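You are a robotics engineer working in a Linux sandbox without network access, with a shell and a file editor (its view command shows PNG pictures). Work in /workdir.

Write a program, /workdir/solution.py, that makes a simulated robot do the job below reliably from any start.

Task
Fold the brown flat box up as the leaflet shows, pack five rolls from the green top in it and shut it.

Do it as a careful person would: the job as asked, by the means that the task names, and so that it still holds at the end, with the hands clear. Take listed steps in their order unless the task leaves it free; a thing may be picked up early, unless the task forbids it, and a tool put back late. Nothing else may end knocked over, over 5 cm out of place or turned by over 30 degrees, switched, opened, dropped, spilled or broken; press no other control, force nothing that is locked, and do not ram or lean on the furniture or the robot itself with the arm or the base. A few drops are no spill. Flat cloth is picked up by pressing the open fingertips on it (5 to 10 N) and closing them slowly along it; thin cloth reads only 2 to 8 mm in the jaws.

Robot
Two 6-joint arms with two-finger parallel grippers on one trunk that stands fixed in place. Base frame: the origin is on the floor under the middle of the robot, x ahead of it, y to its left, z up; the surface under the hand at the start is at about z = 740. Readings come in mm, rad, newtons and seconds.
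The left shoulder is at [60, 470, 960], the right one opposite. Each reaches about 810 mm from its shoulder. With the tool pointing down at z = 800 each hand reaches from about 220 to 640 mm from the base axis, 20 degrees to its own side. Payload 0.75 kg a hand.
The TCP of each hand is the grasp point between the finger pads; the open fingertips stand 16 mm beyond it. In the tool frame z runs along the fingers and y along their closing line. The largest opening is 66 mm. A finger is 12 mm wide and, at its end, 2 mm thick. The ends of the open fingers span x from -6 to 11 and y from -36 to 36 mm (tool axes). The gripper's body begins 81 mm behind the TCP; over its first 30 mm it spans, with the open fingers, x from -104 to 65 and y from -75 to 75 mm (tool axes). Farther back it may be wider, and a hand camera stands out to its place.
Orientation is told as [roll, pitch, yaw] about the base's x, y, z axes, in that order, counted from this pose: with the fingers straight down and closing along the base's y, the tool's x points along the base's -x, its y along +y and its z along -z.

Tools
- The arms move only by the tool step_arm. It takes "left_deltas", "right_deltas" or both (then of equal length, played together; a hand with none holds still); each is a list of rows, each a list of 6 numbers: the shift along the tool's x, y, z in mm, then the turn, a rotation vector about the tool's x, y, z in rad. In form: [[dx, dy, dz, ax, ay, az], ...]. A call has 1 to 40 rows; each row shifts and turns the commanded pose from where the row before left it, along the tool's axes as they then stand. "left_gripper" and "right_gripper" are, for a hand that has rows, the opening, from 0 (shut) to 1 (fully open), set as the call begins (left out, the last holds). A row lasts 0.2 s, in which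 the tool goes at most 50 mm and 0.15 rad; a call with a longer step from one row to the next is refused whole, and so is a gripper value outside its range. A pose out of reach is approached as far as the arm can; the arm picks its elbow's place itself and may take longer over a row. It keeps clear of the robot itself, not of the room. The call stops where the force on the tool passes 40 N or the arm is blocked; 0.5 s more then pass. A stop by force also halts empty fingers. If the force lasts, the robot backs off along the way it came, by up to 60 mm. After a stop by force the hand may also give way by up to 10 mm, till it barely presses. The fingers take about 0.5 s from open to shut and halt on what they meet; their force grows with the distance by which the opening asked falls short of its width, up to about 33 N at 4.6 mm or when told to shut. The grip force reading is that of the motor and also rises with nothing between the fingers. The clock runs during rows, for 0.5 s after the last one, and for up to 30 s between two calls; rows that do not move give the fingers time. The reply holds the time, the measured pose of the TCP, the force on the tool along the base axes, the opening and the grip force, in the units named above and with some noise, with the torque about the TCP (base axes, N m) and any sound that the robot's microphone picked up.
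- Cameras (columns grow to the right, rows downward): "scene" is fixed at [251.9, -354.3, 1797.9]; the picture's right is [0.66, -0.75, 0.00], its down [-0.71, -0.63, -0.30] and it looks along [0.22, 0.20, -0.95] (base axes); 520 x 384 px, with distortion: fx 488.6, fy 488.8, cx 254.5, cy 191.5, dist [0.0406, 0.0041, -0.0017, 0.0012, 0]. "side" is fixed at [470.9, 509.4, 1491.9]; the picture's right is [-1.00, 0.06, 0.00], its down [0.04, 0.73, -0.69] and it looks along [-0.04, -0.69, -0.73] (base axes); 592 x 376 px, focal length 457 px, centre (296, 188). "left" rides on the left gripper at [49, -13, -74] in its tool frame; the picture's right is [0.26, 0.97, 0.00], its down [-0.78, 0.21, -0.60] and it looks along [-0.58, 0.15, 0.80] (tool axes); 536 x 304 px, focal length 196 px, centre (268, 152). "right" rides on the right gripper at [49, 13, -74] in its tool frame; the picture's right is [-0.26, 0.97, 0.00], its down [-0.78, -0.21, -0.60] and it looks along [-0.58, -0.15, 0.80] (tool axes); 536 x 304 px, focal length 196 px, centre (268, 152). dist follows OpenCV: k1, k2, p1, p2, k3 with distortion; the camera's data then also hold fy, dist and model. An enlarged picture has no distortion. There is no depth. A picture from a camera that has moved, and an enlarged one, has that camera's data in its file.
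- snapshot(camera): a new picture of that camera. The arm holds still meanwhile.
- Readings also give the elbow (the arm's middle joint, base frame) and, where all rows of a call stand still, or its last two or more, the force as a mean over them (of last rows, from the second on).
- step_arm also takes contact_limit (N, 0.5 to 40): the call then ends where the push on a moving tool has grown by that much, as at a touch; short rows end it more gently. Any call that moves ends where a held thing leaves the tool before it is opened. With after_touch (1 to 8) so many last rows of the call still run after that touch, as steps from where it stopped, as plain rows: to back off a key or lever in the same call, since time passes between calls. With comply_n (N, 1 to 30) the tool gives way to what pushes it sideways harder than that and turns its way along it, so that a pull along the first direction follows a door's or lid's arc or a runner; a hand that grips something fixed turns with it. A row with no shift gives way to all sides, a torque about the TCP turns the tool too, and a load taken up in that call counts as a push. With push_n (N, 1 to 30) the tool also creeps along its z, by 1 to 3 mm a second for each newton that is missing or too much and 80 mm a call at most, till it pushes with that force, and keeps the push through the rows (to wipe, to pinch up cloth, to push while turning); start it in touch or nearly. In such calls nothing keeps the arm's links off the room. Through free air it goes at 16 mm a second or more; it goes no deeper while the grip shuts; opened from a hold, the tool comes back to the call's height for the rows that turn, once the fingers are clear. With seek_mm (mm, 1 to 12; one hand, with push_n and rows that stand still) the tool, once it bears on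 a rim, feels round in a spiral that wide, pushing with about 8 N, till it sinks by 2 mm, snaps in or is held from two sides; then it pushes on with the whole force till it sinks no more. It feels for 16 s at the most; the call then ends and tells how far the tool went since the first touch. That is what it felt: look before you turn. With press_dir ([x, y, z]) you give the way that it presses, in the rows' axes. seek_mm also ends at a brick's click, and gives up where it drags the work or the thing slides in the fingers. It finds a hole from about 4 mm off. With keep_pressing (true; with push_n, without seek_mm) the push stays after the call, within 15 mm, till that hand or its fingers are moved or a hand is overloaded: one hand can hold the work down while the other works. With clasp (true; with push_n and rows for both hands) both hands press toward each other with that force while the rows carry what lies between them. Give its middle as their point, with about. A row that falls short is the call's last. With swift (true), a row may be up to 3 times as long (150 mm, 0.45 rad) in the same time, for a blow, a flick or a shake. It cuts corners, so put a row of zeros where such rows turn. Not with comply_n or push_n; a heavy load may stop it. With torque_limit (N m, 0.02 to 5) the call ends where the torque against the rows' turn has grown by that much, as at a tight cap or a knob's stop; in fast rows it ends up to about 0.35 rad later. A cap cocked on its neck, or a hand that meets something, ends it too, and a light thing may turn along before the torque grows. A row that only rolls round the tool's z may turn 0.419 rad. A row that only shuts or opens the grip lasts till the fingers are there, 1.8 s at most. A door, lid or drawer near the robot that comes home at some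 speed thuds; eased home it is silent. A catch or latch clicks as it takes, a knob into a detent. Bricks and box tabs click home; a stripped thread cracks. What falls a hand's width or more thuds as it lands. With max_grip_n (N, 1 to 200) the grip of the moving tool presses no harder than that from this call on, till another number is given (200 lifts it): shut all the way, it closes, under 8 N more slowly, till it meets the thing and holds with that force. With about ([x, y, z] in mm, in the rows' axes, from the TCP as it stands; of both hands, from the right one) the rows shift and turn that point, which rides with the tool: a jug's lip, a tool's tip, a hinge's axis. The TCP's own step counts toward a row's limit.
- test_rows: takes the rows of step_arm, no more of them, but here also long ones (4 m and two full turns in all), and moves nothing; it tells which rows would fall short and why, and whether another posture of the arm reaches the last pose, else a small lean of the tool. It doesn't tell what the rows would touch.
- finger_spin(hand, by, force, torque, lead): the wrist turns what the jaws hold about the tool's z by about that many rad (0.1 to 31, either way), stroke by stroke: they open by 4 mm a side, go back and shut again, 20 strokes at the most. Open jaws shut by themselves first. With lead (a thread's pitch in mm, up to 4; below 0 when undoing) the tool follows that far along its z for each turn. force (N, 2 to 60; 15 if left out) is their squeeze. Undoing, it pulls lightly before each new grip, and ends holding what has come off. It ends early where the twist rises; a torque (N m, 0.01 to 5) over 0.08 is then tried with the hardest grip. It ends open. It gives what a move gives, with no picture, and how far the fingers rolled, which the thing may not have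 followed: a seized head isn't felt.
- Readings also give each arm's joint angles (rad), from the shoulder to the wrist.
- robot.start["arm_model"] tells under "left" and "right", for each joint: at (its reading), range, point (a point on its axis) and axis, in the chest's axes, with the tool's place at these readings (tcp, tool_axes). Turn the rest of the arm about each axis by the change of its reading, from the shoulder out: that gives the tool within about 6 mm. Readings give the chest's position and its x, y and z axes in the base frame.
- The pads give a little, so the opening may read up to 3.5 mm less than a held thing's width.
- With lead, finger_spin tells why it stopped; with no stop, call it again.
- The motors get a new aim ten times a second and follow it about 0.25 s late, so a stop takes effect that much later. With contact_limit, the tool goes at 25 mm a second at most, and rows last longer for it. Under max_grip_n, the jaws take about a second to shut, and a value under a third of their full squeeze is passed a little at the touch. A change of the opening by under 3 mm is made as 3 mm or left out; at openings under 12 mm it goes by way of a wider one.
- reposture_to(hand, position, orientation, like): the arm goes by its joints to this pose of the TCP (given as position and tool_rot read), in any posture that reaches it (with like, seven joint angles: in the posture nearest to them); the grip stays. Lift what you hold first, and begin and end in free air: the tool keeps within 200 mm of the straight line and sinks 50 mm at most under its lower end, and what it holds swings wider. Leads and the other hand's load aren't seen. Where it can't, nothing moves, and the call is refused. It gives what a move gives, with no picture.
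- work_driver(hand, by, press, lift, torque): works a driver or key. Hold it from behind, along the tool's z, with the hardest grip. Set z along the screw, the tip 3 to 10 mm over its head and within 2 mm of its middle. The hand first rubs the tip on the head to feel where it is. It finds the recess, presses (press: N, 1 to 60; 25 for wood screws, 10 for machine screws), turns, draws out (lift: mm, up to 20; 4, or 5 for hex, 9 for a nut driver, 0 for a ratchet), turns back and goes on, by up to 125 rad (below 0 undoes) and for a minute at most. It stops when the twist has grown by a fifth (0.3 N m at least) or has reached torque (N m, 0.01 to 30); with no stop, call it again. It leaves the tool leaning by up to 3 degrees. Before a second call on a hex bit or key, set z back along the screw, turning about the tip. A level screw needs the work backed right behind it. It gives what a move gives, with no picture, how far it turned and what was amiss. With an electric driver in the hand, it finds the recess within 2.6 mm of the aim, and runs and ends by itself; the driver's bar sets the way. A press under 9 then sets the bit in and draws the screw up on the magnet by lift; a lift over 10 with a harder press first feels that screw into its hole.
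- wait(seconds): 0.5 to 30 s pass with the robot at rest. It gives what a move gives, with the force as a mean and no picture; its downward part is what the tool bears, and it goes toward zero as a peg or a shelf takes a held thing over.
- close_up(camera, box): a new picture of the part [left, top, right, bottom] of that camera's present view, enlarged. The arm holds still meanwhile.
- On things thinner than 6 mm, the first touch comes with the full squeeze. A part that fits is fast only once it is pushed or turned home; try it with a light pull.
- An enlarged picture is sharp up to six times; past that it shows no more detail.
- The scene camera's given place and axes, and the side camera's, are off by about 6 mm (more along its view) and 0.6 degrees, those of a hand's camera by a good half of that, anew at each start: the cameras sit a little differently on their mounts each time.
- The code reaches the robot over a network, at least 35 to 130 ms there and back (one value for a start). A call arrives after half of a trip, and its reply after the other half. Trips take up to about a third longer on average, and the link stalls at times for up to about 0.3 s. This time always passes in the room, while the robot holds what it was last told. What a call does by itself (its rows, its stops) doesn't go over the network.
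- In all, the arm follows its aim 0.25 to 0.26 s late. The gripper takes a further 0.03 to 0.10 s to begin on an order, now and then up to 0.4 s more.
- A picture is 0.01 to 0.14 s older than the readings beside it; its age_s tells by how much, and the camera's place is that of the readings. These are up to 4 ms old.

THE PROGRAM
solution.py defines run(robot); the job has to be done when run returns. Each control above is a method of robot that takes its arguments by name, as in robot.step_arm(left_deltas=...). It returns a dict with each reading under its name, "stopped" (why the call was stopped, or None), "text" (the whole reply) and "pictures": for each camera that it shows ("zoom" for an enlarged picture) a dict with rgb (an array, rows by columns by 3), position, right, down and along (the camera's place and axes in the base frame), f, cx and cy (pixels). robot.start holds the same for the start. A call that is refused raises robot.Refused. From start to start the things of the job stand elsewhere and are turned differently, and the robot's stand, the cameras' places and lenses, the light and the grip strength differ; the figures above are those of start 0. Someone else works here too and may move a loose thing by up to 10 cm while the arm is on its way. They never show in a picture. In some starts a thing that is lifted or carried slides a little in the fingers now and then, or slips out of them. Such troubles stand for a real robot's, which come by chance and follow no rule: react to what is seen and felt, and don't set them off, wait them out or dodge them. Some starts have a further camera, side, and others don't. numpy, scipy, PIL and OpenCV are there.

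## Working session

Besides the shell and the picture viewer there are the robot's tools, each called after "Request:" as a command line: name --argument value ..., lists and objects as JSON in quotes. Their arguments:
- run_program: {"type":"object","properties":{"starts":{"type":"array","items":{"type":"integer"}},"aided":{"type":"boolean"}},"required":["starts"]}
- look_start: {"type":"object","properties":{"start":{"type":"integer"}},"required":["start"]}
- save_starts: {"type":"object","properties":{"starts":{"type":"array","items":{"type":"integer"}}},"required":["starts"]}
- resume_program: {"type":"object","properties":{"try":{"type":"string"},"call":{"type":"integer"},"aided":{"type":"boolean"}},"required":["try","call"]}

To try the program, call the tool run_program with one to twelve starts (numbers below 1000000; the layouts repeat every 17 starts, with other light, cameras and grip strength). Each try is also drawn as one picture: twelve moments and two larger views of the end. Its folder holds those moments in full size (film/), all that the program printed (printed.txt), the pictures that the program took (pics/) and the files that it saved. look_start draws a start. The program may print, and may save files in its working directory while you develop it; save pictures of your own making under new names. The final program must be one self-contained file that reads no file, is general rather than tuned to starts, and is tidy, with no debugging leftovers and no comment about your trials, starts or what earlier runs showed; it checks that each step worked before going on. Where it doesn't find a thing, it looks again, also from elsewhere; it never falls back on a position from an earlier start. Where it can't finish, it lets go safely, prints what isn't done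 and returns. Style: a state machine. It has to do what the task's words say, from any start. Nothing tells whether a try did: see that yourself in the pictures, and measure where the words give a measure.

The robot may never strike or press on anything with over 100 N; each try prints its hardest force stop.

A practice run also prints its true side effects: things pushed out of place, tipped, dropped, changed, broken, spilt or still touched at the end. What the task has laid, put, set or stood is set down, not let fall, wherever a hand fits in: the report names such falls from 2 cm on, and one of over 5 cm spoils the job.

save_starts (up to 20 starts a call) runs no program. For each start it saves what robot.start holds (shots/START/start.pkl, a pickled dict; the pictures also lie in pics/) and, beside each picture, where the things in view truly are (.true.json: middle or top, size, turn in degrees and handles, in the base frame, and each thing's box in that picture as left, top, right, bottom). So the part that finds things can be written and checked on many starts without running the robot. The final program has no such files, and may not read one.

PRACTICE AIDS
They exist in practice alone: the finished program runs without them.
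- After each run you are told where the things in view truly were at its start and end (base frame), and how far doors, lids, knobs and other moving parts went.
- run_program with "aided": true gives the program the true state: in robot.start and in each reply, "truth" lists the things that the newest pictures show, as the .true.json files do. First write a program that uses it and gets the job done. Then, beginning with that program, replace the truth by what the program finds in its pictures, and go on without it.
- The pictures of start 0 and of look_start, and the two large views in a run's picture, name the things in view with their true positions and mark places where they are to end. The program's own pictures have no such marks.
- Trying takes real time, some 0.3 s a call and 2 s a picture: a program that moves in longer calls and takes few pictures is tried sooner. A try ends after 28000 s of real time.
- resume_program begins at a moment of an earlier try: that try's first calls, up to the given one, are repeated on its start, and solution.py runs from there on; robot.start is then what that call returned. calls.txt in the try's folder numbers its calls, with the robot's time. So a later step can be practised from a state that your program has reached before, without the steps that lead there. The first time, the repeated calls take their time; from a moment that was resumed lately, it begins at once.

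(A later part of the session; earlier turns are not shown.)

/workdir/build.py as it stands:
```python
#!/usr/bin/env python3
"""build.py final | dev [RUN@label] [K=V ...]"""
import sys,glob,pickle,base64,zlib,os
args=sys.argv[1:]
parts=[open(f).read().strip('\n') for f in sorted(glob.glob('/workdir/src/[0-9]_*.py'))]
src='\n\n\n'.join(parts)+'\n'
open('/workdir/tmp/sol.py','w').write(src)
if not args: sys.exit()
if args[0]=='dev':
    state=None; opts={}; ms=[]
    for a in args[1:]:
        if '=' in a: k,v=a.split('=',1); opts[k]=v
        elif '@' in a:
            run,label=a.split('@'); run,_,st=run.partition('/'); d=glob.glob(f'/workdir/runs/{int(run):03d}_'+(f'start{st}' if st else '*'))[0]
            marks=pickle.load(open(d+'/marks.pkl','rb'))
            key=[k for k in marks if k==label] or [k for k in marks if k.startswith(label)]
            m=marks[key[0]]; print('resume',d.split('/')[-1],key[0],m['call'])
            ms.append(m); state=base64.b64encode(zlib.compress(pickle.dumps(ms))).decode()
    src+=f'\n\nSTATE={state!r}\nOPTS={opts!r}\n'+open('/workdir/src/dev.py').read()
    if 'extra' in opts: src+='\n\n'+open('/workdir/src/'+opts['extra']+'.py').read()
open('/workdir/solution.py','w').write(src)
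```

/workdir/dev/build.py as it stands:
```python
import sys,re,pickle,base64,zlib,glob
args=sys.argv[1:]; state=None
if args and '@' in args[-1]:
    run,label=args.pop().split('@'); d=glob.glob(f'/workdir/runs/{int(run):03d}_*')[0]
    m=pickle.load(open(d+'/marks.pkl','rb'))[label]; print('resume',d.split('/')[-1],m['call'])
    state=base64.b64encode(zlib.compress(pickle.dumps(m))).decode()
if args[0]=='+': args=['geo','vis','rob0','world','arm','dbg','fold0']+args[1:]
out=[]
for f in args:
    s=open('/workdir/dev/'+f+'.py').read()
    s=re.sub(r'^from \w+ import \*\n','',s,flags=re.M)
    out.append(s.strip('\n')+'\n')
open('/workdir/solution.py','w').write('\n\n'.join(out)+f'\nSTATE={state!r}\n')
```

```bash
cd /workdir && cat lk.py; cat src/2_vision.py
```

```text
"""offline access to recorded looks"""
import sys,glob,pickle,os
sys.path.insert(0,'/workdir/tmp')
from sol import *
np.set_printoptions(linewidth=200,suppress=True,precision=1)
def looks(pattern):
    for f in sorted(glob.glob(f'/workdir/runs/{pattern}/looks.pkl')):
        with open(f,'rb') as h:
            while True:
                try: d=pickle.load(h)
                except EOFError: break
                d['run']=f.split('/')[-2]; yield d
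def view_of(d):
    p=dict(d['picture']); p['rgb']=np.ascontiguousarray(cv2.imdecode(p['rgb'],1)[:,:,::-1])
    v=View(d['name'],p); v.joints,v.mount,v.rgb=d['joints'],d['mount'],p['rgb']
    w=World(); w.x,w.cov=d['x'].copy(),d['cov'].copy(); v.pose=w.camera(v)
    if 'hidden' in d: v.hidden=np.unpackbits(d['hidden'])[:v.hidden.size].reshape(v.hidden.shape)
    elif d['name']!='scene': v.hide(v.pose@inverse(v.mount),{'pin':50,'bring':40}.get(d['where'].split(':')[0],66))
    return v,w
def draw(v,w,gain=1.3,scale=1.5,colour=(0,0,255)):
    im=cv2.resize(np.clip(v.rgb[:,:,::-1]*gain,0,255).astype(np.uint8),None,fx=scale,fy=scale,interpolation=cv2.INTER_CUBIC)
    if w is not None:
        im[cv2.resize(v.hidden,im.shape[1::-1])>0,0]=150
        fr=panel_frames(w.folds()); B=w.box_in(v)
        for n in PANELS:
            for p in edges_in_view(v,n,B@fr[n])[1]: cv2.circle(im,tuple(int(c) for c in (p+0.5)*scale),1,colour,-1)
    return im
def sheet(ims,cols=2,name='/workdir/tmp/m.png'):
    h,w=ims[0].shape[:2]; ims=[cv2.resize(i,(w,h)) for i in ims]
    while len(ims)%cols: ims.append(np.zeros_like(ims[0]))
    cv2.imwrite(name,np.vstack([np.hstack(ims[i:i+cols]) for i in range(0,len(ims),cols)]))
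if __name__=='__main__':
    ims=[]
    for a in sys.argv[1:]:
        run,ns=a.split(':')
        for d in looks(run.replace('/','_start')):
            if str(d['n']) in ns.split(','):
                v,w=view_of(d); w.x=d['after']; im=draw(v,None if os.environ.get('RAW') else w,float(os.environ.get('GAIN',1.3)),1.3); cv2.putText(im,f"{d['run']} {d['n']}",(5,15),0,0.5,(0,255,255)); ims.append(im)
    sheet(ims,2 if len(ims)>1 else 1)
# -------------------------------------------------------------------------------------------------------- pictures

CARD_HUE, TOP_HUE = vec(0.175, -0.275), vec(-0.29, -0.17)


def ramp(values, low, high):
    return np.clip((values - low) / (high - low), 0, 1)


def colour_cast(hues, cast):
    """By how much a picture's hues (log red and log blue over green) lie off those of the card and the green top.
    It goes on from what is known of its camera's cast, if anything is."""
    offsets = hues[:, None] - (TOP_HUE, CARD_HUE)

    def likelihood(guess):
        top, card = (np.linalg.norm(offsets[::4] - guess, axis=2) < 0.05).sum(0)
        return top * (card + 15) * math.exp(-40 * guess @ guess)

    if cast is None:
        cast = max(level_grid((-0.3, -0.3), (0.31, 0.31), 0.03, 0)[..., :2].reshape(-1, 2), key=likelihood)
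    for radius in (0.09, 0.06):
        near = offsets[np.linalg.norm(offsets - cast, axis=2) < radius]
        cast = np.median(near, 0) if len(near) > 60 else cast
    return cast


class View:
    """One picture with its camera. Its layer `card` is 1 on brown card, -1 on the green top and 0 elsewhere."""

    def __init__(self, name, picture, cast=None):
        self.name = name
        right, down = unit(picture["right"]), np.asarray(picture["down"], float)
        down = unit(down - right * (down @ right))
        self.given = frame(np.column_stack([right, down, np.cross(right, down)]), picture["position"])
        self.pose, self.joints, self.box = self.given, None, None
        self.f = vec(picture["f"], picture.get("fy", picture["f"]))
        self.centre = vec(picture["cx"], picture["cy"]) - 0.5
        self.dist = np.asarray(picture.get("dist", np.zeros(5)), float)
        self.size = picture["rgb"].shape[1::-1]
        smooth = cv2.GaussianBlur(picture["rgb"].astype(np.float32), (0, 0), 0.8) + 4.0
        self.light = np.ascontiguousarray(smooth[..., 1])
        self.white = np.log(np.minimum(smooth[..., 0], smooth[..., 2]))
        hues = np.log(smooth[..., ::2] / self.light[..., None])
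        self.cast = colour_cast(hues[::4, ::4][self.light[::4, ::4] > 50], cast)
        red, blue = np.moveaxis(hues - self.cast.astype(np.float32), 2, 0)
        self.tone = red - blue
        brown, green = ramp(red, 0.03, 0.09) * ramp(-blue, 0.11, 0.18), ramp(-red, 0.08, 0.15)
        self.card = (brown - green) * ramp(self.light, 14, 26)
        self.shade = np.log(self.light + 15)
        self.hidden = np.zeros(self.size[::-1], np.uint8)

    def hide(self, tool, width):
        """Leaves a gripper's fingers out of what is taken for the box."""
        for side in (1, -1):
            rails = np.stack([finger_section(side, width, back) for back in (-2, 100)], 1)
            corners = np.vstack([clipped(rail) for rail in apply(inverse(self.pose) @ tool, rails)])
            if len(corners) >= 3:
                fill_hull(self.hidden, self.pixels(corners))

    def pixels(self, points):
        """Pixel places of points given in the camera's frame."""
        xy = points[..., :2] / np.maximum(points[..., 2:], 1.0)
        if self.dist.any():
            k1, k2, p1, p2, k3 = self.dist[:5]
            r2 = np.minimum((xy ** 2).sum(-1), 1.0)
            x, y = xy[..., 0], xy[..., 1]
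            g = 1 + r2 * (k1 + r2 * (k2 + r2 * k3))
            xy = np.stack([x * g + 2 * p1 * x * y + p2 * (r2 + 2 * x * x),
                           y * g + p1 * (r2 + 2 * y * y) + 2 * p2 * x * y], -1)
        return xy * self.f + self.centre

    def project(self, points):
        return self.pixels(apply(inverse(self.pose), points))

    def inside(self, pixels, margin=1.0):
        return ((pixels > margin) & (pixels < vec(*self.size) - 1 - margin)).all(-1)

    def shows(self, pixels, margin=1.0):
        return self.inside(pixels, margin) & (self.sample(self.hidden, pixels) == 0)

    @staticmethod
    def sample(layer, pixels):
        p = np.clip(pixels, -9, 9999).astype(np.float32)
        rows = p.reshape(len(p), -1, 2)
        values = cv2.remap(layer, rows[..., 0], rows[..., 1], cv2.INTER_LINEAR, borderMode=cv2.BORDER_REPLICATE)
        return values.reshape(p.shape[:-1])

    def from_above(self, layer, grid):
        """A layer's values at a grid of points, and which of them are in the picture."""
        at = self.project(grid)
        return self.sample(layer, at), self.inside(at) & (apply(inverse(self.pose), grid)[..., 2] > 0)


def finger_section(side, width, back):
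    """The corners of a finger, with some room round it, so far behind its tip (tool frame)."""
    return np.array([(x, side * (width / 2 + y), TIP[2] - back)
                     for x in (-3 - 0.35 * back, 8 + 0.22 * back) for y in (-1 + 0.05 * back, 4 + 0.46 * back)])


def level_grid(low, high, cell, z):
    x, y = np.meshgrid(np.arange(low[0], high[0], cell), np.arange(low[1], high[1], cell), indexing="ij")
    return np.dstack([x, y, np.full(x.shape, z)])


def on_panel(name, points):
    """Which points of a panel's plane lie within its outline."""
    corners = np.array(PANELS[name][3], float)
    sides, to = np.roll(corners, -1, 0) - corners, points[:, None, :2] - corners
    return (sides[:, 0] * to[..., 1] > sides[:, 1] * to[..., 0]).all(1)


def make_edges(name, spacing=4.0):
    """Points along a panel's edges, the edge's direction there, and whether it is cut rather than creased."""
    corners = np.array(PANELS[name][3], float)
    points, ways = [], []
    for a, b in zip(corners, np.roll(corners, -1, 0)):
        count = int(np.linalg.norm(b - a) / spacing)
        for i in range(count):
            point = a + (b - a) * (i + 0.5) / count
            on_tab = name == "inner" and point[1] > 190 and 38 < abs(point[0]) < 78
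            if not on_tab:
                points.append([*point, 0.0])
                ways.append([*unit(b - a), 0.0])
    points, ways = np.array(points), np.array(ways)
    return points, ways, ~np.any([on_panel(other, points + 2 * np.cross(ways, EZ)) for other in PANELS], 0)


EDGES = {name: make_edges(name) for name in PANELS}


def clipped(polygon, depth=8.0):
    """The part of a polygon that lies before the camera."""
    if polygon[:, 2].min() >= depth:
        return polygon
    out = []
    for a, b in zip(polygon, np.roll(polygon, -1, 0)):
        if a[2] >= depth:
            out.append(a)
        if (a[2] >= depth) != (b[2] >= depth):
            out.append(a + (b - a) * (depth - a[2]) / (b[2] - a[2]))
    return np.array(out).reshape(-1, 3)


def fill_hull(mask, pixels):
    cv2.fillConvexPoly(mask, cv2.convexHull((np.clip(pixels, -8000, 8000) * 8).astype(np.int32)), 1, shift=3)


def box_mask(view, box_in_camera, frames, panels=PANELS):
    mask = np.zeros(view.size[::-1], np.uint8)
    for name in panels:
        faces = np.split(apply(box_in_camera @ frames[name], CORNERS[name]), 2)
        corners = np.vstack([clipped(face) for face in faces])
        if len(corners) >= 3:
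            fill_hull(mask, view.pixels(corners))
    return mask


def edges_in_view(view, name, panel_in_camera):
    """A panel's edge points in the picture: on the panel, their pixels, normals there, and pixels for a mm."""
    points, ways, _ = EDGES[name]
    placed = apply(panel_in_camera, points)
    at = view.pixels(placed)
    keep = (placed[:, 2] > 25) & view.shows(at, 3)
    along = (view.pixels(apply(panel_in_camera, points + ways)) - at)[keep]
    normals = along[:, ::-1] * (1, -1) / np.maximum(np.linalg.norm(along, axis=1), 1e-6)[:, None]
    return points[keep], at[keep], normals, view.f[0] / placed[keep, 2]


def card_edges(view, at, normals, halves):
    """How far along each normal, within so many pixels, brown card gives way to green or grey; nan where it doesn't."""
    index, rows = np.arange(49), np.arange(len(at))
    steps = np.outer(halves, np.linspace(-1, 1, 49))
    lines = at[:, None] + normals[:, None] * steps[..., None]
    tone, card, light = (view.sample(layer, lines) for layer in (view.tone, view.card, view.light))
    seen = view.shows(lines, 0)
    ahead = index + 2 * np.clip(np.round(62 / halves), 1, 14).astype(int)[:, None]
    beyond = rows[:, None], np.minimum(ahead, 48)
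    ground = ((card < -0.3) | ((np.abs(tone) < 0.15) & (light > 60))) & seen
    drop = tone - tone[beyond]
    good = (drop > 0.3) & (card > 0.5) & seen & ground[beyond] & (ahead <= 48)
    j = np.argmax(np.where(good, drop - 0.1 * np.abs(index + ahead - 48) / 24, -9), 1)
    part = np.clip((tone - tone[beyond][rows, j, None]) / np.maximum(drop[rows, j, None], 0.3), 0, 1)
    part = part * ((index >= j[:, None]) & (index <= ahead[rows, j, None]))
    return np.where(good[rows, j], steps[rows, j] + (part.sum(1) - 0.5) * halves / 24, np.nan)


class Outline:
    """The points where the card is seen to end against the green top, near the model's outline."""

    def __init__(self, view, box_in_camera, frames, reach, panels):
        self.view, self.groups = view, []
        mask = box_mask(view, box_in_camera, frames)
        for name in panels:
            placed = box_in_camera @ frames[name]
            points, middle, normals, scales = edges_in_view(view, name, placed)
            for normal in (normals, -normals) if len(points) else ():
                rise = ((view.pixels(apply(placed, points + EZ)) - middle) * normal).sum(1)
                edge = points + np.outer(np.sign(rise), EZ) * CARD / 2
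                at = view.pixels(apply(placed, edge))
                beyond = at[:, None] + normal[:, None] * (1.5 + np.outer(scales, [0.5, 2.0, 4.0]))[..., None]
                free = view.sample(mask, beyond).max(1) == 0
                if free.any():
                    offsets = card_edges(view, at, normal, np.maximum(reach * scales, 2.0) + 3.0)
                    found = free & np.isfinite(offsets)
                    if found.any():
                        self.groups.append((name, edge[found], (at + normal * offsets[:, None])[found],
                                            (normal / np.maximum(scales, 1.5)[:, None])[found]))
        self.count = sum(len(group[1]) for group in self.groups)

    def misfit(self, box_in_camera, frames):
        return np.concatenate([((self.view.pixels(apply(box_in_camera @ frames[name], points)) - at) * normals).sum(1)
                               for name, points, at, normals in self.groups])


def outline_clash(view, box_in_camera, frames):
    """The share of the model's outline at which the picture shows green within it or card outside it."""
    mask = box_mask(view, box_in_camera, frames)
    agree = clash = 0
    for name in PANELS:
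        _, at, normals, scales = edges_in_view(view, name, box_in_camera @ frames[name])
        if len(at):
            step = normals * (2 + 4 * scales)[:, None]
            probes = np.stack([at + step, at - step], 1)
            within = view.sample(mask, probes) > 0
            seen = view.sample(view.card, probes) * np.where(within, 1, -1)
            seen = seen[(within[:, 0] != within[:, 1]) & view.shows(probes).all(1)]
            agree += (seen > 0.5).all(1).sum()
            clash += (seen < -0.5).any(1).sum()
    return (clash + 2) / (agree + clash + 2)


def edge_support(view, box_in_camera, frames, panels=PANELS, play=1.0):
    """How much of these panels' edges the picture shows within `play` mm of the model's, and how much it lacks."""
    placed = {name: box_in_camera @ frames[name] for name in PANELS}
    points = np.vstack([apply(placed[name], EDGES[name][0]) for name in panels])
    ways = np.vstack([EDGES[name][1] @ placed[name][:3, :3].T for name in panels])
    cut = np.concatenate([EDGES[name][2] for name in panels])
    at = view.pixels(points)
    visible = (points[:, 2] > 25) & view.shows(at, 3)
    for name in PANELS:
        into = inverse(placed[name])
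        eye, local = into[:3, 3], apply(into, points)
        behind = local[:, 2] * np.sign(eye[2]) < -1.0
        through = eye + (local - eye) * (eye[2] / np.where(behind, eye[2] - local[:, 2], 1))[:, None]
        visible &= ~(behind & on_panel(name, through))
    if not visible.any():
        return np.zeros(2)
    along = (view.pixels(points + ways) - at)[visible]
    length = np.maximum(np.linalg.norm(along, axis=1), 1e-6)
    normals = along[:, ::-1] * (1, -1) / length[:, None]
    halves = (HALF + play) * view.f[0] / points[visible, 2] + 0.5
    lines = at[visible, None] + normals[:, None] * np.outer(halves, np.linspace(-1, 1, 9))[..., None]
    (shade, tone, card), (shade2, tone2, card2) = (
        [view.sample(layer, lines + k * normals[:, None]) for layer in (view.shade, view.tone, view.card)]
        for k in (-1.2, 1.2))
    step = np.maximum(ramp(np.abs(shade - shade2), 0.06, 0.16), ramp(np.abs(tone - tone2), 0.12, 0.3))
    found = (step * (np.maximum(card, card2) > 0.4) * (np.minimum(shade, shade2) > 3.75)).max(1)
    known = cut[visible] & (np.abs(card) > 0.4).all(1) & (np.abs(card2) > 0.4).all(1)
    _, cell = np.unique(at[visible] // 8 @ (1, 1000), return_inverse=True)
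    crowding = np.maximum(np.bincount(cell, np.minimum(length, 2.5))[cell] / 2.5, 1)
    return np.array([found, known * (1 - found)]) @ (np.minimum(length, 1) / crowding)


def likeness(view, box_in_camera, frames, panels=PANELS, play=1.0):
    """A score for the edges that the model shares with the picture, and for the card rather than green it covers."""
    covered = view.card[box_mask(view, box_in_camera, frames) > view.hidden].sum()
    scale = view.f[0] / (view.given[2, 3] - TABLE_Z)
    return edge_support(view, box_in_camera, frames, panels, play) @ (1, -0.7) + covered / scale ** 2 / 80


def likely_folds(sights, folds, options, count=4):
    """The few options for some folds, unlike each other, whose edges the pictures show best."""
    moving = carried_by(options[0])
    scores = [sum(likeness(*sight, panel_frames({**folds, **option}), moving, 2.0) for sight in sights)
              for option in options]
    chosen = []
    for index in np.argsort(scores)[::-1]:
        option = options[index]
        if len(chosen) < count and all(max(abs(option[name] - other[name]) for name in option) > 8 for other in chosen):
            chosen.append(option)
    return chosen


def find_box(view, folds, near, yaws):
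    """Place and yaw at which the box's shape best fits the card that a fixed camera sees, and how well."""
    cell, half = 4.0, 96
    grid = level_grid((-60, -900), (960, 560), cell, TABLE_Z)
    card, seen = view.from_above(view.card, grid)
    card = (card * seen).astype(np.float32)
    frames, eye = panel_frames(folds), view.pose[:3, 3]
    best = (-np.inf, None)
    for yaw in yaws:
        shape = np.zeros((2 * half + 1, 2 * half + 1), np.uint8)
        for name in PANELS:
            rays = apply(on_table(*near, yaw) @ frames[name], CORNERS[name]) - eye
            shadow = (eye + rays * (TABLE_Z - eye[2]) / rays[:, 2:])[:, :2]
            fill_hull(shape, ((shadow - near) / cell + half)[:, ::-1])
        around = cv2.dilate(shape, np.ones((13, 13), np.uint8)) - shape
        score = cv2.filter2D(card, -1, (shape / shape.sum() - around / around.sum()).astype(np.float32) / 2,
                             borderType=cv2.BORDER_CONSTANT)
        i, j = np.unravel_index(np.argmax(score), score.shape)
        best = max(best, (score[i, j], (*grid[i, j, :2], yaw)), key=lambda entry: entry[0])
    return vec(*best[1]), best[0]


def find_rolls(view, low, high, floor=TABLE_Z, cell=1.5):
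    """Middles of the white rolls that lie flat between two corners, the clearest first."""
    grid = level_grid(np.subtract(low, 40), np.add(high, 40), cell, floor + ROLL_HEIGHT)
    white, seen = view.from_above(view.white, grid)
    card, _ = view.from_above(view.card, grid)
    offsets = level_grid((-39, -39), (39.1, 39.1), cell, 0)
    radius, angle = np.hypot(offsets[..., 0], offsets[..., 1]), np.arctan2(offsets[..., 1], offsets[..., 0])

    def mean(layer, inner, outer, part=True):
        area = ((radius >= inner) & (radius < outer) & part).astype(np.float32)
        return cv2.filter2D(layer.astype(np.float32), -1, area / area.sum(), borderType=cv2.BORDER_CONSTANT)

    ring = np.sort([mean(white, 16, 26, np.cos(angle - k * math.pi / 4) > 0.92) for k in range(8)], 0)[1]
    contrast = np.minimum(ring - mean(white, 0, 10), ring - mean(white, 29, 37))
    valid = (mean(seen, 0, 37) > 0.99) & (mean(np.abs(card), 29, 39) > 0.3)
    sharp = np.where(valid & (contrast > 0.3), mean(white, 21, 27) - mean(white, 27.5, 33), 0)
    rolls = []
    while sharp.max() > 0.15:
        middle = grid[np.unravel_index(np.argmax(sharp), sharp.shape)]
        distance = np.linalg.norm(grid - middle, axis=2)
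        weights = np.where(distance < 5, np.maximum(sharp - 0.85 * sharp.max(), 0), 0)
        rolls.append(np.tensordot(weights, grid[..., :2], 2) / weights.sum())
        sharp[distance < 45] = 0
    return rolls


def fingertip_outline(side, width):
    """Points on the outline of one fingertip as its hand camera sees it, with the outline's direction (tool frame)."""
    a, b, c = (vec(x, side * (width / 2 + y), TIP[2]) for x, y in ((-2.1, 0), (7.2, 0), (7.2, 3.1)))
    from_a, from_c = vec(-0.35, side * 0.1, -1), vec(0.22, side * 0.39, -1)
    backs = np.arange(3, 30, 2.5)
    points = [a + (b - a) * t for t in (0.25, 0.4, 0.6, 0.75)]
    points += [a + from_a * t for t in backs] + [c + from_c * t for t in backs]
    return np.array(points), np.array([EX] * 4 + [-from_a] * len(backs) + [from_c] * len(backs))


def robust_step(misfit, jac, x, centre, prior, scale, noise=0.0):
    """Least squares, linear about x, with Cauchy weights and a prior; gives the estimate and its information."""
    y = x
    for _ in range(4):
        r = misfit + jac @ (y - x)
        w = 1 / (1 + (r / scale) ** 2) / max(scale, noise) ** 2
        info = jac.T @ (jac * w[:, None]) + prior
        y = y - np.linalg.solve(info, jac.T @ (w * r) + prior @ (y - centre))
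    return y, info


def fit_mount(view, mount, width):
    """The hand camera's true place on the tool, from where it sees the open fingertips; None if it doesn't see them."""
    x, sigma = np.zeros(6), vec(2.5, 2.5, 4, 0.005, 0.005, 0.005)
    for reach in (14, 8, 4, 2, 2):
        into, found = inverse(mount @ nudge(x)), []
        steps = np.arange(-reach - 3, reach + 3.01, 0.25)
        for side in (1, -1):
            points, ways = fingertip_outline(side, width)
            at = view.pixels(apply(into, points))
            along = view.pixels(apply(into, points + ways)) - at
            normals = side * along[:, ::-1] * (1, -1) / np.linalg.norm(along, axis=1)[:, None]
            lines = view.sample(view.light, at[:, None] + normals[:, None] * steps[:, None])
            for point, pixel, normal, line in zip(points, at, normals, lines):
                dark, bright = line[:-20], line[20:]
                score = np.where((dark < 0.55 * bright) & (dark < 70), (bright - dark) / (dark + 20), 0)
                j = int(np.argmax(score))
                if score[j] > 0.6:
                    part = np.clip((bright[j] - line[j:j + 21]) / (bright[j] - dark[j]), 0, 1)
                    found.append((point, pixel + normal * (steps[j] + (part.sum() - 0.5) * 0.25), normal))
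        if len(found) < 30:
            return None
        points, pixels, normals = (np.array(column) for column in zip(*found))

        def misfit(y):
            return ((view.pixels(apply(inverse(mount @ nudge(y)), points)) - pixels) * normals).sum(1)

        jac = np.column_stack([(misfit(x + e) - misfit(x)) / e.sum() for e in np.diag(sigma * 1e-3)])
        x, _ = robust_step(misfit(x), jac, x, np.zeros(6), np.diag(sigma ** -2), reach / 5)
    return mount @ nudge(x) if (np.abs(misfit(x)) < 0.5).sum() >= 36 else None
```

```bash
cd /workdir && ./build.py && python3 lk.py 152/414:249,254,270,279,281,263
```

```text
(no output)
```

View /workdir/tmp/m.png

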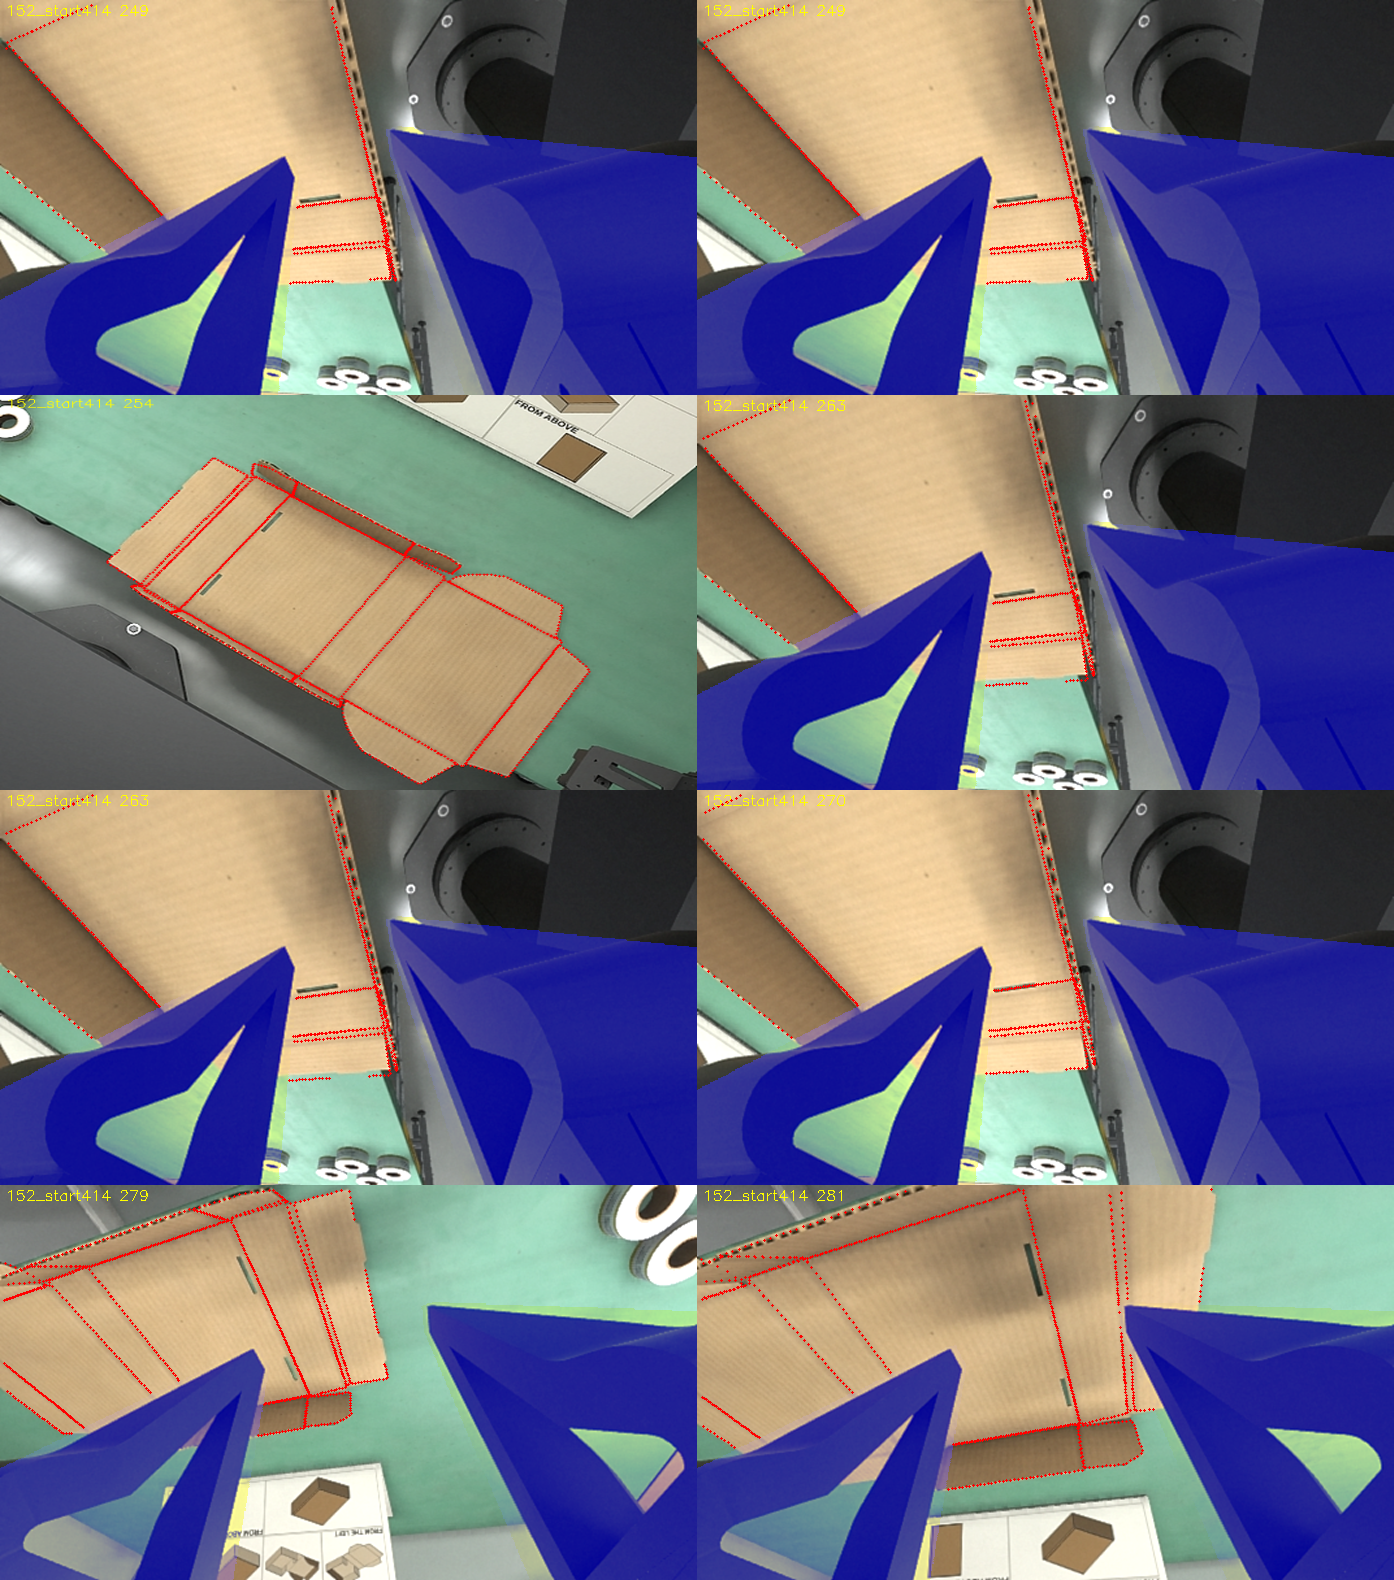

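```bash
cd /workdir && cat src/5_moves.py
```

```text
# ----------------------------------------------------------------------------------------------------------- moves

PRESSED = -0.5
MOST_ROLL = 47
PAD_SLOPE = 5.0
BACK_SLOPE = 24.7
FLAP_ALONG = {"near side": 0, "far side": -45, "near wing": -227, "far wing": -245, "tuck": 0, "rim": 0}


def up(mm):
    return shift(0, 0, mm)


def span(length, pin, fold, roll):
    """With the inner fingertip `pin` before the crease: the opening at which the outer finger meets the flap, and
    how far up its pad the flap's edge is."""
    over = length * sin(fold - roll) - pin * sin(roll) - HALF * cos(roll)
    if fold - roll > 90 - PAD_SLOPE:
        return (pin * sin(fold) + HALF + HALF * cos(fold)) / sin(fold - roll), over
    reach = (length * cos(fold) + pin) * cos(roll) + (length * sin(fold) - HALF) * sin(roll)
    return reach + HALF * sin(fold - roll) - sin(PAD_SLOPE) * over, over


def rest_after(fold):
    """Where a crease springs back to from a fold."""
    return max(0.59 * (fold - 15), 0.0)


class FlapPass:
    """One pass of one hand over a flap: the inner finger pins the card, the outer one rolls the flap up and over.
    On a flat flap, `outer` (0 to 1) shifts the press from the inner finger to the outer one."""

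    def __init__(self, across, name, outer):
        self.across, self.hand, self.name, self.slid = across, across.hand, name, False
        self.length = FLAP_LENGTH[name]
        self.outward = unit((across.frame[:3, 3] - SHOULDER[self.hand.name])[:2]) @ across.frame[:2, 0]
        self.start = max(self.hand.world.fold(name), 0.0)
        extent = span(self.length, 0, self.start, 0)[0]
        self.pin = min(61 - extent, 12 if self.start < 8 else 0.8 * self.length)
        self.width = min(extent + self.pin + (5 if self.start < 38 else 11), OPEN)
        self.outer = outer if self.start < 6 else 0.0
        self.roll = np.interp(self.start, (6, 10, 30), (-2.4, -1.5, 1)) - 1.2 * self.outer

    def over(self, height=None):
        if height is None:
            height = max(self.length * sin(self.start) + 14, 30)
        return self.across.inner(vec(-self.pin, 0, height), self.roll, self.width)

    def lean(self):
        """The lean along the crease that keeps the wrist from lying straight as the hand rolls."""
        def bend(lean):
            poses = (self.across.inner(vec(-20, 0, 30), roll, 2, lean) for roll in range(25, 53, 7))
            return min(0.4, *(0 if (q := joints_for(self.hand.name, pose)) is None else q[4] for pose in poses))
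        return max((0, 10, -10), key=lambda lean: bend(lean) - abs(lean) * 1e-3)

    def draw_in(self):
        """Draws the outer fingertip along the top against the flap's edge, so that the inner one lands as far from
        the crease as the jaws allow. Away from the shoulder the fingertip digs in, and is eased until it slides."""
        hand, at = self.hand, self.across.side * self.width / 2

        def pose(height):
            return self.across.outer(vec(self.width - self.pin, 0, height - HALF), -6.5, self.width)

        down = hand.plan([pose(0)], 3, 0.05) + hand.plan([pose(-1)], 0.5, 0.1, 5, at)
        self.pin += 9
        digs = self.outward < 0.3
        hand.send(down + hand.plan([pose(-1)], 2, 0.1, -2 if digs else 5, at))
        for _ in range(3):
            if digs and self.across.inner_tip()[0] + self.pin > 4:
                hand.push([pose(-1)], press=hand.press - 4, at=at)

    def land(self):
        hand = self.hand
        at = -self.across.side * self.width * np.interp(self.start, (6, 10, 30), (0.25, 0.45, 0.5)) * (1 - self.outer)
        hand.move([self.over()], settle=1)
        hand.move([self.over(5)], step=15, settle=2, tolerance=0.8)
        if self.name == "rim" or self.outer:
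            self.draw_in()
        hand.send(hand.plan([self.over(0)], 4, 0.1) + hand.plan([self.over(PRESSED)], 0.3, 0.1, 14, at))
        if not 21 < hand.force < 28:
            hand.push([self.over(PRESSED)], press=np.clip(39 - hand.force, 4, 24), at=at)

    def fold(self, last):
        """Folds the flap toward `last` as far as this hold allows; gives how far that is."""
        hand, across, length, start = self.hand, self.across, self.length, self.start
        side, lean = across.side, self.lean()
        press = min(hand.press, 14) + np.interp(self.outward, (-0.7, 0, 0.7), (-2, 1, 5))
        tip, pin, pull, first = self.pin, self.pin, 0.0, []
        if start < 38:
            hand.set_width(self.width - 14, rows=1, grip=8)
            tip, pin, pull = -across.inner_tip()[0], hand.width + 0.5 - span(length, 0, start, 0)[0], 3.0
            self.slid = start < 6 and tip < 1.5
            first = hand.plan([across.inner(vec(-tip - pull, 0, PRESSED), self.roll, hand.width)], 2, 0.025,
                              press, -side * hand.width / 4)
        over = span(length, pin, start, 0)[1]
        most = next((roll for roll in range(MOST_ROLL, 20, -3)
                     if spare_reach(hand.name, across.inner(vec(-tip - 6, 0, 0), roll, 15, lean)) > 12), 20)
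        rolls = np.linspace(0, most, 48)
        folds = [a + min(math.degrees(math.asin(min((over + pin * sin(a) + HALF * cos(a)) / length, 1))), 80)
                 for a in rolls]
        end = last if folds[-1] - most > 43 else min(folds[-1], last)
        pad = most + PAD_SLOPE
        while span(length, pin, end, most)[0] < 3 or (
                end > 140 and (length * cos(end) + pin) * cos(pad) + (length * sin(end) - HALF) * sin(pad) < 0):
            end -= 1

        def at(fold):
            roll = np.interp(fold, folds, rolls)
            width = span(length, pin, fold, roll)[0]
            point = vec(-tip - pull * (1 + min((fold - start) / 40, 1)), 0, PRESSED)
            return across.inner(point, roll, width, lean * np.clip((roll - 12) / 20, 0, 1)), width

        stops = np.linspace(start, end, math.ceil((end - start) / 22) + 1)
        for a, b in zip(stops, stops[1:]):
            width, press = at(b)[1], max(press - max(hand.force - 30, 0) - 1.5 * (a > 60), 6)
            path = hand.plan([at(fold)[0] for fold in np.linspace(a, b, 4)[1:]], 4, 0.035 if a < 25 else 0.06,
                             press, -side * width / 2)
            grip = 5 if self.name == "rim" and a > 30 else 9 if b < 70 else 13
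            try:
                hand.send(first + path, max(width - (6 if b < 100 else 1.5), 0), grip)
            except Setback:
                end = (a + b) / 2
                break
            if self.name == "rim" and a < 6 and hand.width < 61.5:
                end, self.slid = b, hand.grip > 3
                break
            first = []
        tip, pull = -across.inner_tip()[0], 0.0
        hand.push([at(end)[0]], press=4, at=-side * hand.width / 2)
        back = max(rest_after(end), start) - 6
        for fold in np.linspace(end, back, math.ceil((end - back) / 24) + 1)[1:]:
            pose, width = at(fold)
            hand.push([pose], width + 1, FULL_GRIP, step=8, twist=0.1, press=3, at=-side * width / 2)
        hand.send(hand.plan([up(3) @ pose], 2, 0.1) + hand.plan([up(length + 14) @ pose], 25, 0.1))
        return end


FINGERTIP = np.array([(x, y, 0) for x in (-4.65, 4.65) for y in (0, 3.1)])


def ear_pose(hand, name, fold, width=20.0, gap=0.0):
    """One fingertip low on the outer face of an ear that stands at this fold, leaning away from the other hand."""
    s, e = (1 if "far" in name else -1), (1 if "front" in name else -1)
    box, ear = hand.world.box(), panel_frames({PANELS[name][0]: 77, name: fold})[name]
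    point, normal = apply(ear, vec(118.5 * s, 126 * e, -HALF)), -ear[:3, 2]
    lean = turn_deg(EY, s * np.interp(fold, (20, 70, 140), (5, 0, -16)))
    pose = within_reach(hand.name, box @ about(point, lean) @ pointing(point, -90 * e, 24, 180), 19)
    if pose is None:
        raise Setback(f"the {name} is out of reach")
    clear = (-(FINGERTIP * (1, -s * e, 1)) @ (inverse(box) @ pose)[:3, :3].T @ normal).max()
    aside = box[:3, :3] @ (normal * clear + s * gap * EX)
    return frame(pos=aside) @ pose @ shift(0, s * e * width / 2, 0)


def ear_view(name):
    """Where a hand looks at an ear from, in the box's frame."""
    s, e = (1 if "far" in name else -1), (1 if "front" in name else -1)
    return pointing(vec(50 * s - 20, 125 * e, 100), -75 * e, 10)


def lip_point(front, lip, r, off=0.0):
    """A point on the outer face of the rim and inner wall, r from the rim's crease (the front crease's frame)."""
    return (WALL * xz(front) + RIM * xz(front + min(0.75 * lip, 90)) + (r - RIM) * xz(front + lip)
            + (HALF + off) * xz(front + lip - 90))


def front_folds(front, lip):
    rim = min(0.75 * lip, 82)
    return {"front": front, "rim": rim, "inner": lip - rim}


def side_pose(box, name, r, fold, out=0.0, lift=0.0):
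    """The right hand astride a side wall, r from its crease, leaning to the back."""
    s = 1 if "far" in name else -1
    tip = vec(s * (106.5 + r * cos(fold) + out), -25, r * sin(fold) + lift)
    return box @ about(tip, turn_deg(EY, s * (90 - fold))) @ pointing(tip, 90, 25, 180)


def paddle(across, back, lid, at=134.0, width=OPEN):
    """The back of the inner finger under the lid, `at` from its crease."""
    roll = -45
    end = WALL * xz(back) + LID * xz(back + lid) + HALF * xz(back + lid - 90)
    tip = end - (LID - at) * xz(max(back + lid, 90 + BACK_SLOPE + roll))
    return across.inner(tip + 3.1 * xz(roll) * np.clip((160 - back - lid) / 50, 0, 1), roll, width)


def poke(across, y, z, roll=-50):
    """Shut fingertips that come from before the front wall, at a point of the box's middle plane."""
    return across.inner(vec(y - 81.6, 0, z - HALF) + 3.1 * xz(roll), roll, 0)


def tuck_face(rise, fold, r, off=0.0):
    """y and z of a point on the tuck flap's outer face, with the lid risen by an angle from shut."""
    way = rise - fold
    return (vec(-81.6 + LID * cos(rise), 54.2 + LID * sin(rise)) + r * vec(cos(way), sin(way))
            + (HALF + off) * vec(-sin(way), cos(way)))


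def is_in(box, point):
    return (np.abs(apply(inverse(box), vec(*point, 0))[:2]) < (106, 81)).all()


def floor_at(box, point):
    return TABLE_Z + CARD if is_in(box, point) else TABLE_Z


def roll_hold(hand, point, tilt, others, box):
    """The pose in which a hand, so much tilted, has a roll with its fingers clear of other rolls and walls, or None."""
    if np.linalg.norm(point - SHOULDER[hand][:2]) > 600 + HAND * sin(tilt):
        return None
    outward, spare = bearing(point - SHOULDER[hand][:2]), 12 if tilt < 42 else 5
    for toward in outward + np.array(sorted(range(-85, 91, 5), key=abs)):
        pose = pointing(vec(*point, floor_at(box, point) + 13), toward, tilt) @ shift(0, 0, 6)
        parts = apply(pose, [(TIP[0], side * 39, 8) for side in (1, -1)] + [(65, y, -81) for y in (-45, 0, 45)])
        low = parts[parts[:, 2] < TABLE_Z + ROLL_HEIGHT + 12, :2]
        if (all(np.linalg.norm(low - other, axis=1).min() > ROLL_RADIUS + 15 for other in others)
                and clear_of_walls(box, pose) and all(is_handy(hand, up(z) @ pose, spare) for z in (0, 65))):
            return pose
    return None


def clear_of_walls(box, pose):
    """Whether the open fingers stay off the walls of the box as the tool comes straight down to a pose."""
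    fingers = apply(inverse(box) @ pose, [finger_section(side, 62, back) for side in (1, -1) for back in (0, 25, 48)])
    beyond = np.maximum(np.abs(fingers[..., 0]) - 106, np.abs(fingers[..., 1] + 2.5) - 75)
    return (beyond < 0).all() or (beyond > 13).all()
```

```bash
cd /workdir && cat src/4_rig.py; grep -n "FORCE\|SETBACK" runs/152_start417/log.txt | cut -c1-200
```

```text
# ------------------------------------------------------------------------------------------------------------ arms

LEVER = vec(450, 450, 350, 200, 200, 40)
STIFFNESS = vec(43, 265, 227, 10.4, 37, 10.4) * 1e3
FULL_GRIP = 200


def pose_read(reading, hand):
    rot = Rotation.from_euler("xyz", reading[hand + "_tool_rot"]).as_matrix() @ DOWN
    return frame(rot, reading[hand + "_position"])


def row_of(a, b):
    d = inverse(a) @ b
    return [float(x) for x in (*d[:3, 3], *rotvec_of(d[:3, :3]))]


class Hand:
    """One arm with its gripper and camera. It is led by its joints, ahead of them by what their friction takes."""

    def __init__(self, name, robot, world):
        self.name, self.robot, self.world = name, robot, world
        self.read(robot.start)
        self.learned = {1: np.zeros(6), -1: np.zeros(6)}
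        self.taken_at, self.clicks, self.other, self.cast = None, 0, None, None
        self.start_here()
        picture = robot.start["pictures"][name]
        self.given_mount, self.fitted_mount = inverse(self.reading) @ View(name, picture).given, None
        self.view(picture)

    def read(self, reading):
        self.reading = pose_read(reading, self.name)
        listed = np.delete(reading[self.name + "_joint angles"], 2)
        q = joints_for(self.name, self.reading, listed)
        self.q = listed if q is None or abs(listed[4]) < 0.1 else q
        self.width, self.grip = reading[self.name + "_width"], reading[self.name + "_grasp_force"]
        self.force = np.linalg.norm(reading[self.name + "_ft_force"])

    def start_here(self):
        self.sent, self.aim = self.reading, self.q.copy()
        self.way, self.lag, self.run_up, self.press = np.zeros(6), np.zeros(6), np.zeros(6), 0.0

    def drop_plans(self):
        """Forgets what was planned and not played."""
        commanded = joints_for(self.name, self.sent, self.q)
        self.aim, self.press = self.q.copy(), 0.0
        self.lag = np.zeros(6) if commanded is None else np.clip(self.q - commanded, -0.03, 0.03)

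    @property
    def pose(self):
        return self.world.tool(self.name, self.q)

    @property
    def goal(self):
        return self.world.tool(self.name, self.aim)

    def joints(self, pose):
        offset = self.world.x[JOINT_OFFSET[self.name]]
        q = joints_for(self.name, pose, self.aim + offset)
        if q is None:
            raise Setback(f"a pose is out of the {self.name} hand's reach")
        return q - offset

    def wrist_turn(self, pose):
        """How far the last joint is turned at a pose; large where it is out of reach."""
        q = joints_for(self.name, pose)
        return 9.0 if q is None else abs(q[5])

    def friction_lag(self, q, way):
        behind = apply(arm_frames(self.name, q)[-1], vec(0, 0, -90))
        reach = np.linalg.norm((behind - SHOULDER[self.name])[:2])
        forward = vec(-4, -17, -6, -3, -7, -4) * 1e-3 + self.learned[1]
        backward = vec(3, max(12 + 0.1 * (reach - 280), 12), 10, 4, 3, 3) * 1e-3 + self.learned[-1]
        return np.where(way > 0, forward, backward)

    def plan(self, poses, step=30.0, twist=0.11, press=0.0, at=0.0):
        """Commands that carry the tool through true poses, at last pressing down with a point of its closing line."""
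        commands, self.run_up = [], np.zeros(6)
        poses = spaced([self.goal] + list(poses), step, twist)
        for pose, push in zip(poses, np.linspace(self.press, press, len(poses) + 1)[1:]):
            q = self.joints(pose)
            dq = q - self.aim
            way = np.where(np.abs(dq) < 1e-6, self.way, np.sign(dq))
            self.run_up = np.where(way == self.way, self.run_up, 0) + np.abs(dq)
            self.lag += np.clip(self.friction_lag(q, way) - self.lag, -8 * np.abs(dq), 8 * np.abs(dq))
            self.aim, self.way = q, way
            wrench = np.concatenate([-push * EZ, np.cross(pose[:3, :3] @ (TIP + at * EY), -push * EZ)])
            lead = jacobian(self.name, q).T @ wrench / STIFFNESS
            lead[1] *= np.interp(self.lag[1], (-0.01, 0.02), (1.0, 1.35))
            commands.append(arm_frames(self.name, q - self.lag + lead)[-1])
        self.press = press
        return commands

    def correction(self):
        """The next command that takes up what is left of the joints' misses."""
        miss = self.aim - self.q
        for j in np.flatnonzero(np.abs(miss) * LEVER > 0.5):
            way = np.sign(miss[j])
            ahead = self.q[j] - (self.aim[j] - self.lag[j])
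            usual = self.friction_lag(self.aim, np.full(6, way))[j]
            if way != self.way[j] or way * (ahead - usual) > 0.004:
                self.lag[j] = usual + way * 0.002
            else:
                self.lag[j] -= 0.8 * miss[j]
            self.way[j] = way
        return arm_frames(self.name, self.aim - self.lag)[-1]

    def send(self, commands, width=None, grip=None):
        """Plays commands, with an opening in mm and a limit on the grip in N."""
        orders, stops = {} if grip is None else {"max_grip_n": grip}, 0
        if width is not None:
            orders[self.name + "_gripper"] = float(np.clip(width / OPEN, 0, 1))
        while commands:
            commands = spaced([self.sent] + commands, 48, 0.14)
            part, commands = commands[:40], commands[40:]
            orders[self.name + "_deltas"] = [row_of(a, b) for a, b in zip([self.sent] + part, part)]
            reply = self.robot.step_arm(**orders)
            self.read(reply)
            self.other.read(reply)
            self.sent = part[-1]
            self.listen(reply)
            beyond = next((key for key in reply if "out of reach" in key), None)
            if reply["stopped"]:
                row, kept = re.search(r"row (\d+)", reply["stopped"]), self.other.sent
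                self.other.sent = self.other.reading
                self.reset_commands(reply)
                stops += 1
                if not ("left the tool" in reply["stopped"] and row) or self.taken_at is not None or stops > 4:
                    self.other.start_here()
                    self.start_here()
                    raise Setback(reply["stopped"])
                commands = part[int(row.group(1)) - 1:] + commands
                if self.other.press or self.other.width < 20:
                    self.other.send([kept])
            elif beyond:
                self.reset_commands(reply)
                self.start_here()
                raise Setback(beyond)

    def reset_commands(self, reply):
        """After a stop the commanded pose is not known; this makes it that of the readings."""
        place, angles, joints = (list(reply[f"{self.name}_{key}"]) for key in ("position", "tool_rot", "joint angles"))
        self.sent = self.reading
        with contextlib.suppress(self.robot.Refused):
            self.listen(self.robot.reposture_to(hand=self.name, position=place, orientation=angles, like=joints))

    def listen(self, reply):
        self.clicks += str(reply.get("heard", "")).count("click")

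    def push(self, poses, width=None, grip=None, settle=0, tolerance=1.0, **way):
        """Goes through poses, in touch with something or not, and corrects the last up to `settle` times."""
        self.send(self.plan(poses, **way), width, grip)
        self.settle(settle, tolerance)

    def move(self, poses, width=None, grip=None, settle=0, tolerance=1.0, **way):
        """Goes through poses in free air, and learns from the miss how the joints lag."""
        self.send(self.plan(poses, **way), width, grip)
        for j in np.flatnonzero(self.run_up > 0.02):
            self.learned[int(self.way[j])][j] += 0.4 * np.clip(self.q[j] - self.aim[j], -0.015, 0.015)
        self.settle(settle, tolerance)

    def settle(self, times, tolerance):
        for _ in range(times):
            mm, degrees = apart(self.goal @ shift(*TIP), self.pose @ shift(*TIP))
            if mm < tolerance and degrees < tolerance / 2:
                return
            self.send([self.correction()])

    def set_width(self, width, rows=2, grip=None):
        self.send([self.sent] * rows, width, grip)

    def travel(self, goal, width=None, above=110.0, then=(), **way):
        """Goes up, across and down to a pose, turning the wrist the way that keeps it off its stops."""
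        a, b = self.pose, goal.copy()
        a[2, 3], b[2, 3] = max(a[2, 3], TABLE_Z + above), max(b[2, 3], TABLE_Z + above)
        a, b = (pose if (near := within_reach(self.name, pose, 6)) is None else near for pose in (a, b))
        qa = self.joints(a) + self.world.x[JOINT_OFFSET[self.name]]
        qb = joints_for(self.name, b)
        if qb is None:
            raise Setback(f"a pose is out of the {self.name} hand's reach")
        if abs(qb[3]) > 2:
            qb = joints_for(self.name, b, np.zeros(6))
        path = [frame(arm_frames(self.name, qa + k * (qb - qa))[-1][:3, :3], a[:3, 3] + k * (b - a)[:3, 3])
                for k in np.linspace(0, 1, 7)]
        path = [pose if (near := within_reach(self.name, pose, 5)) is None else near for pose in path]
        grip = FULL_GRIP if self.taken_at is None else None
        self.move(path + [goal, *then], width, grip, step=45, twist=0.13, **way)

    def view(self, picture):
        view = View(self.name, picture, self.cast)
        if self.fitted_mount is None and self.width > OPEN - 4:
            self.fitted_mount = fit_mount(view, self.given_mount, self.width)
        q = joints_for(self.name, view.given @ inverse(self.given_mount), self.q)
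        view.joints = self.q.copy() if q is None or abs(self.q[4]) < 0.1 else q
        view.mount = self.given_mount if self.fitted_mount is None else self.fitted_mount
        view.pose = self.world.camera(view)
        return view

    def look(self):
        view = self.view(self.robot.snapshot(camera=self.name)["pictures"][self.name])
        view.hide(view.pose @ inverse(view.mount), self.width)
        view.hide(self.other.pose, self.other.width)
        return view


def jaws(base, side, point, roll, width, lean=0.0):
    """Jaws that close along a frame's x, with the inner fingertip at a point and the outer one rolled up."""
    rot = turn_deg(-EY, roll) @ turn_deg(EX, lean) @ np.column_stack([side * EY, side * EX, -EZ])
    return base @ frame(rot, point - rot @ (TIP - side * width / 2 * EY))


class Across:
    """Poses of a hand whose jaws close across one of the box's creases, in that crease's frame."""

    def __init__(self, hand, name, along=0.0, lean=0.0):
        self.hand, self.local, self.lean = hand, crease_frame(name, along), lean
        turns = {}
        for self.side in (1, -1):
            upright = within_reach(hand.name, self.inner(vec(0, 0, 20), 0, OPEN, 0))
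            turns[self.side] = 9.0 if upright is None else hand.wrist_turn(upright)
        self.side = min(turns, key=turns.get)

    @property
    def frame(self):
        return self.hand.world.box() @ self.local

    def inner(self, point, roll, width, lean=None):
        return jaws(self.frame, self.side, point, roll, width, self.lean if lean is None else lean)

    def middle(self, point, roll, width, lean=None):
        return self.inner(point - width / 2 * xz(roll), roll, width, lean)

    def outer(self, point, roll, width=OPEN, lean=None):
        return self.inner(point - width * xz(roll), roll, width, lean)

    def inner_tip(self):
        return apply(inverse(self.frame) @ self.hand.pose, TIP - self.side * self.hand.width / 2 * EY)
770:!!! SETBACK lid_flaps stopped in row 2 (right hand): the force on the tool passed its limit at 41 N (the readings are from after the stop); the commanded pose is now the measured one send:910 <- p
```

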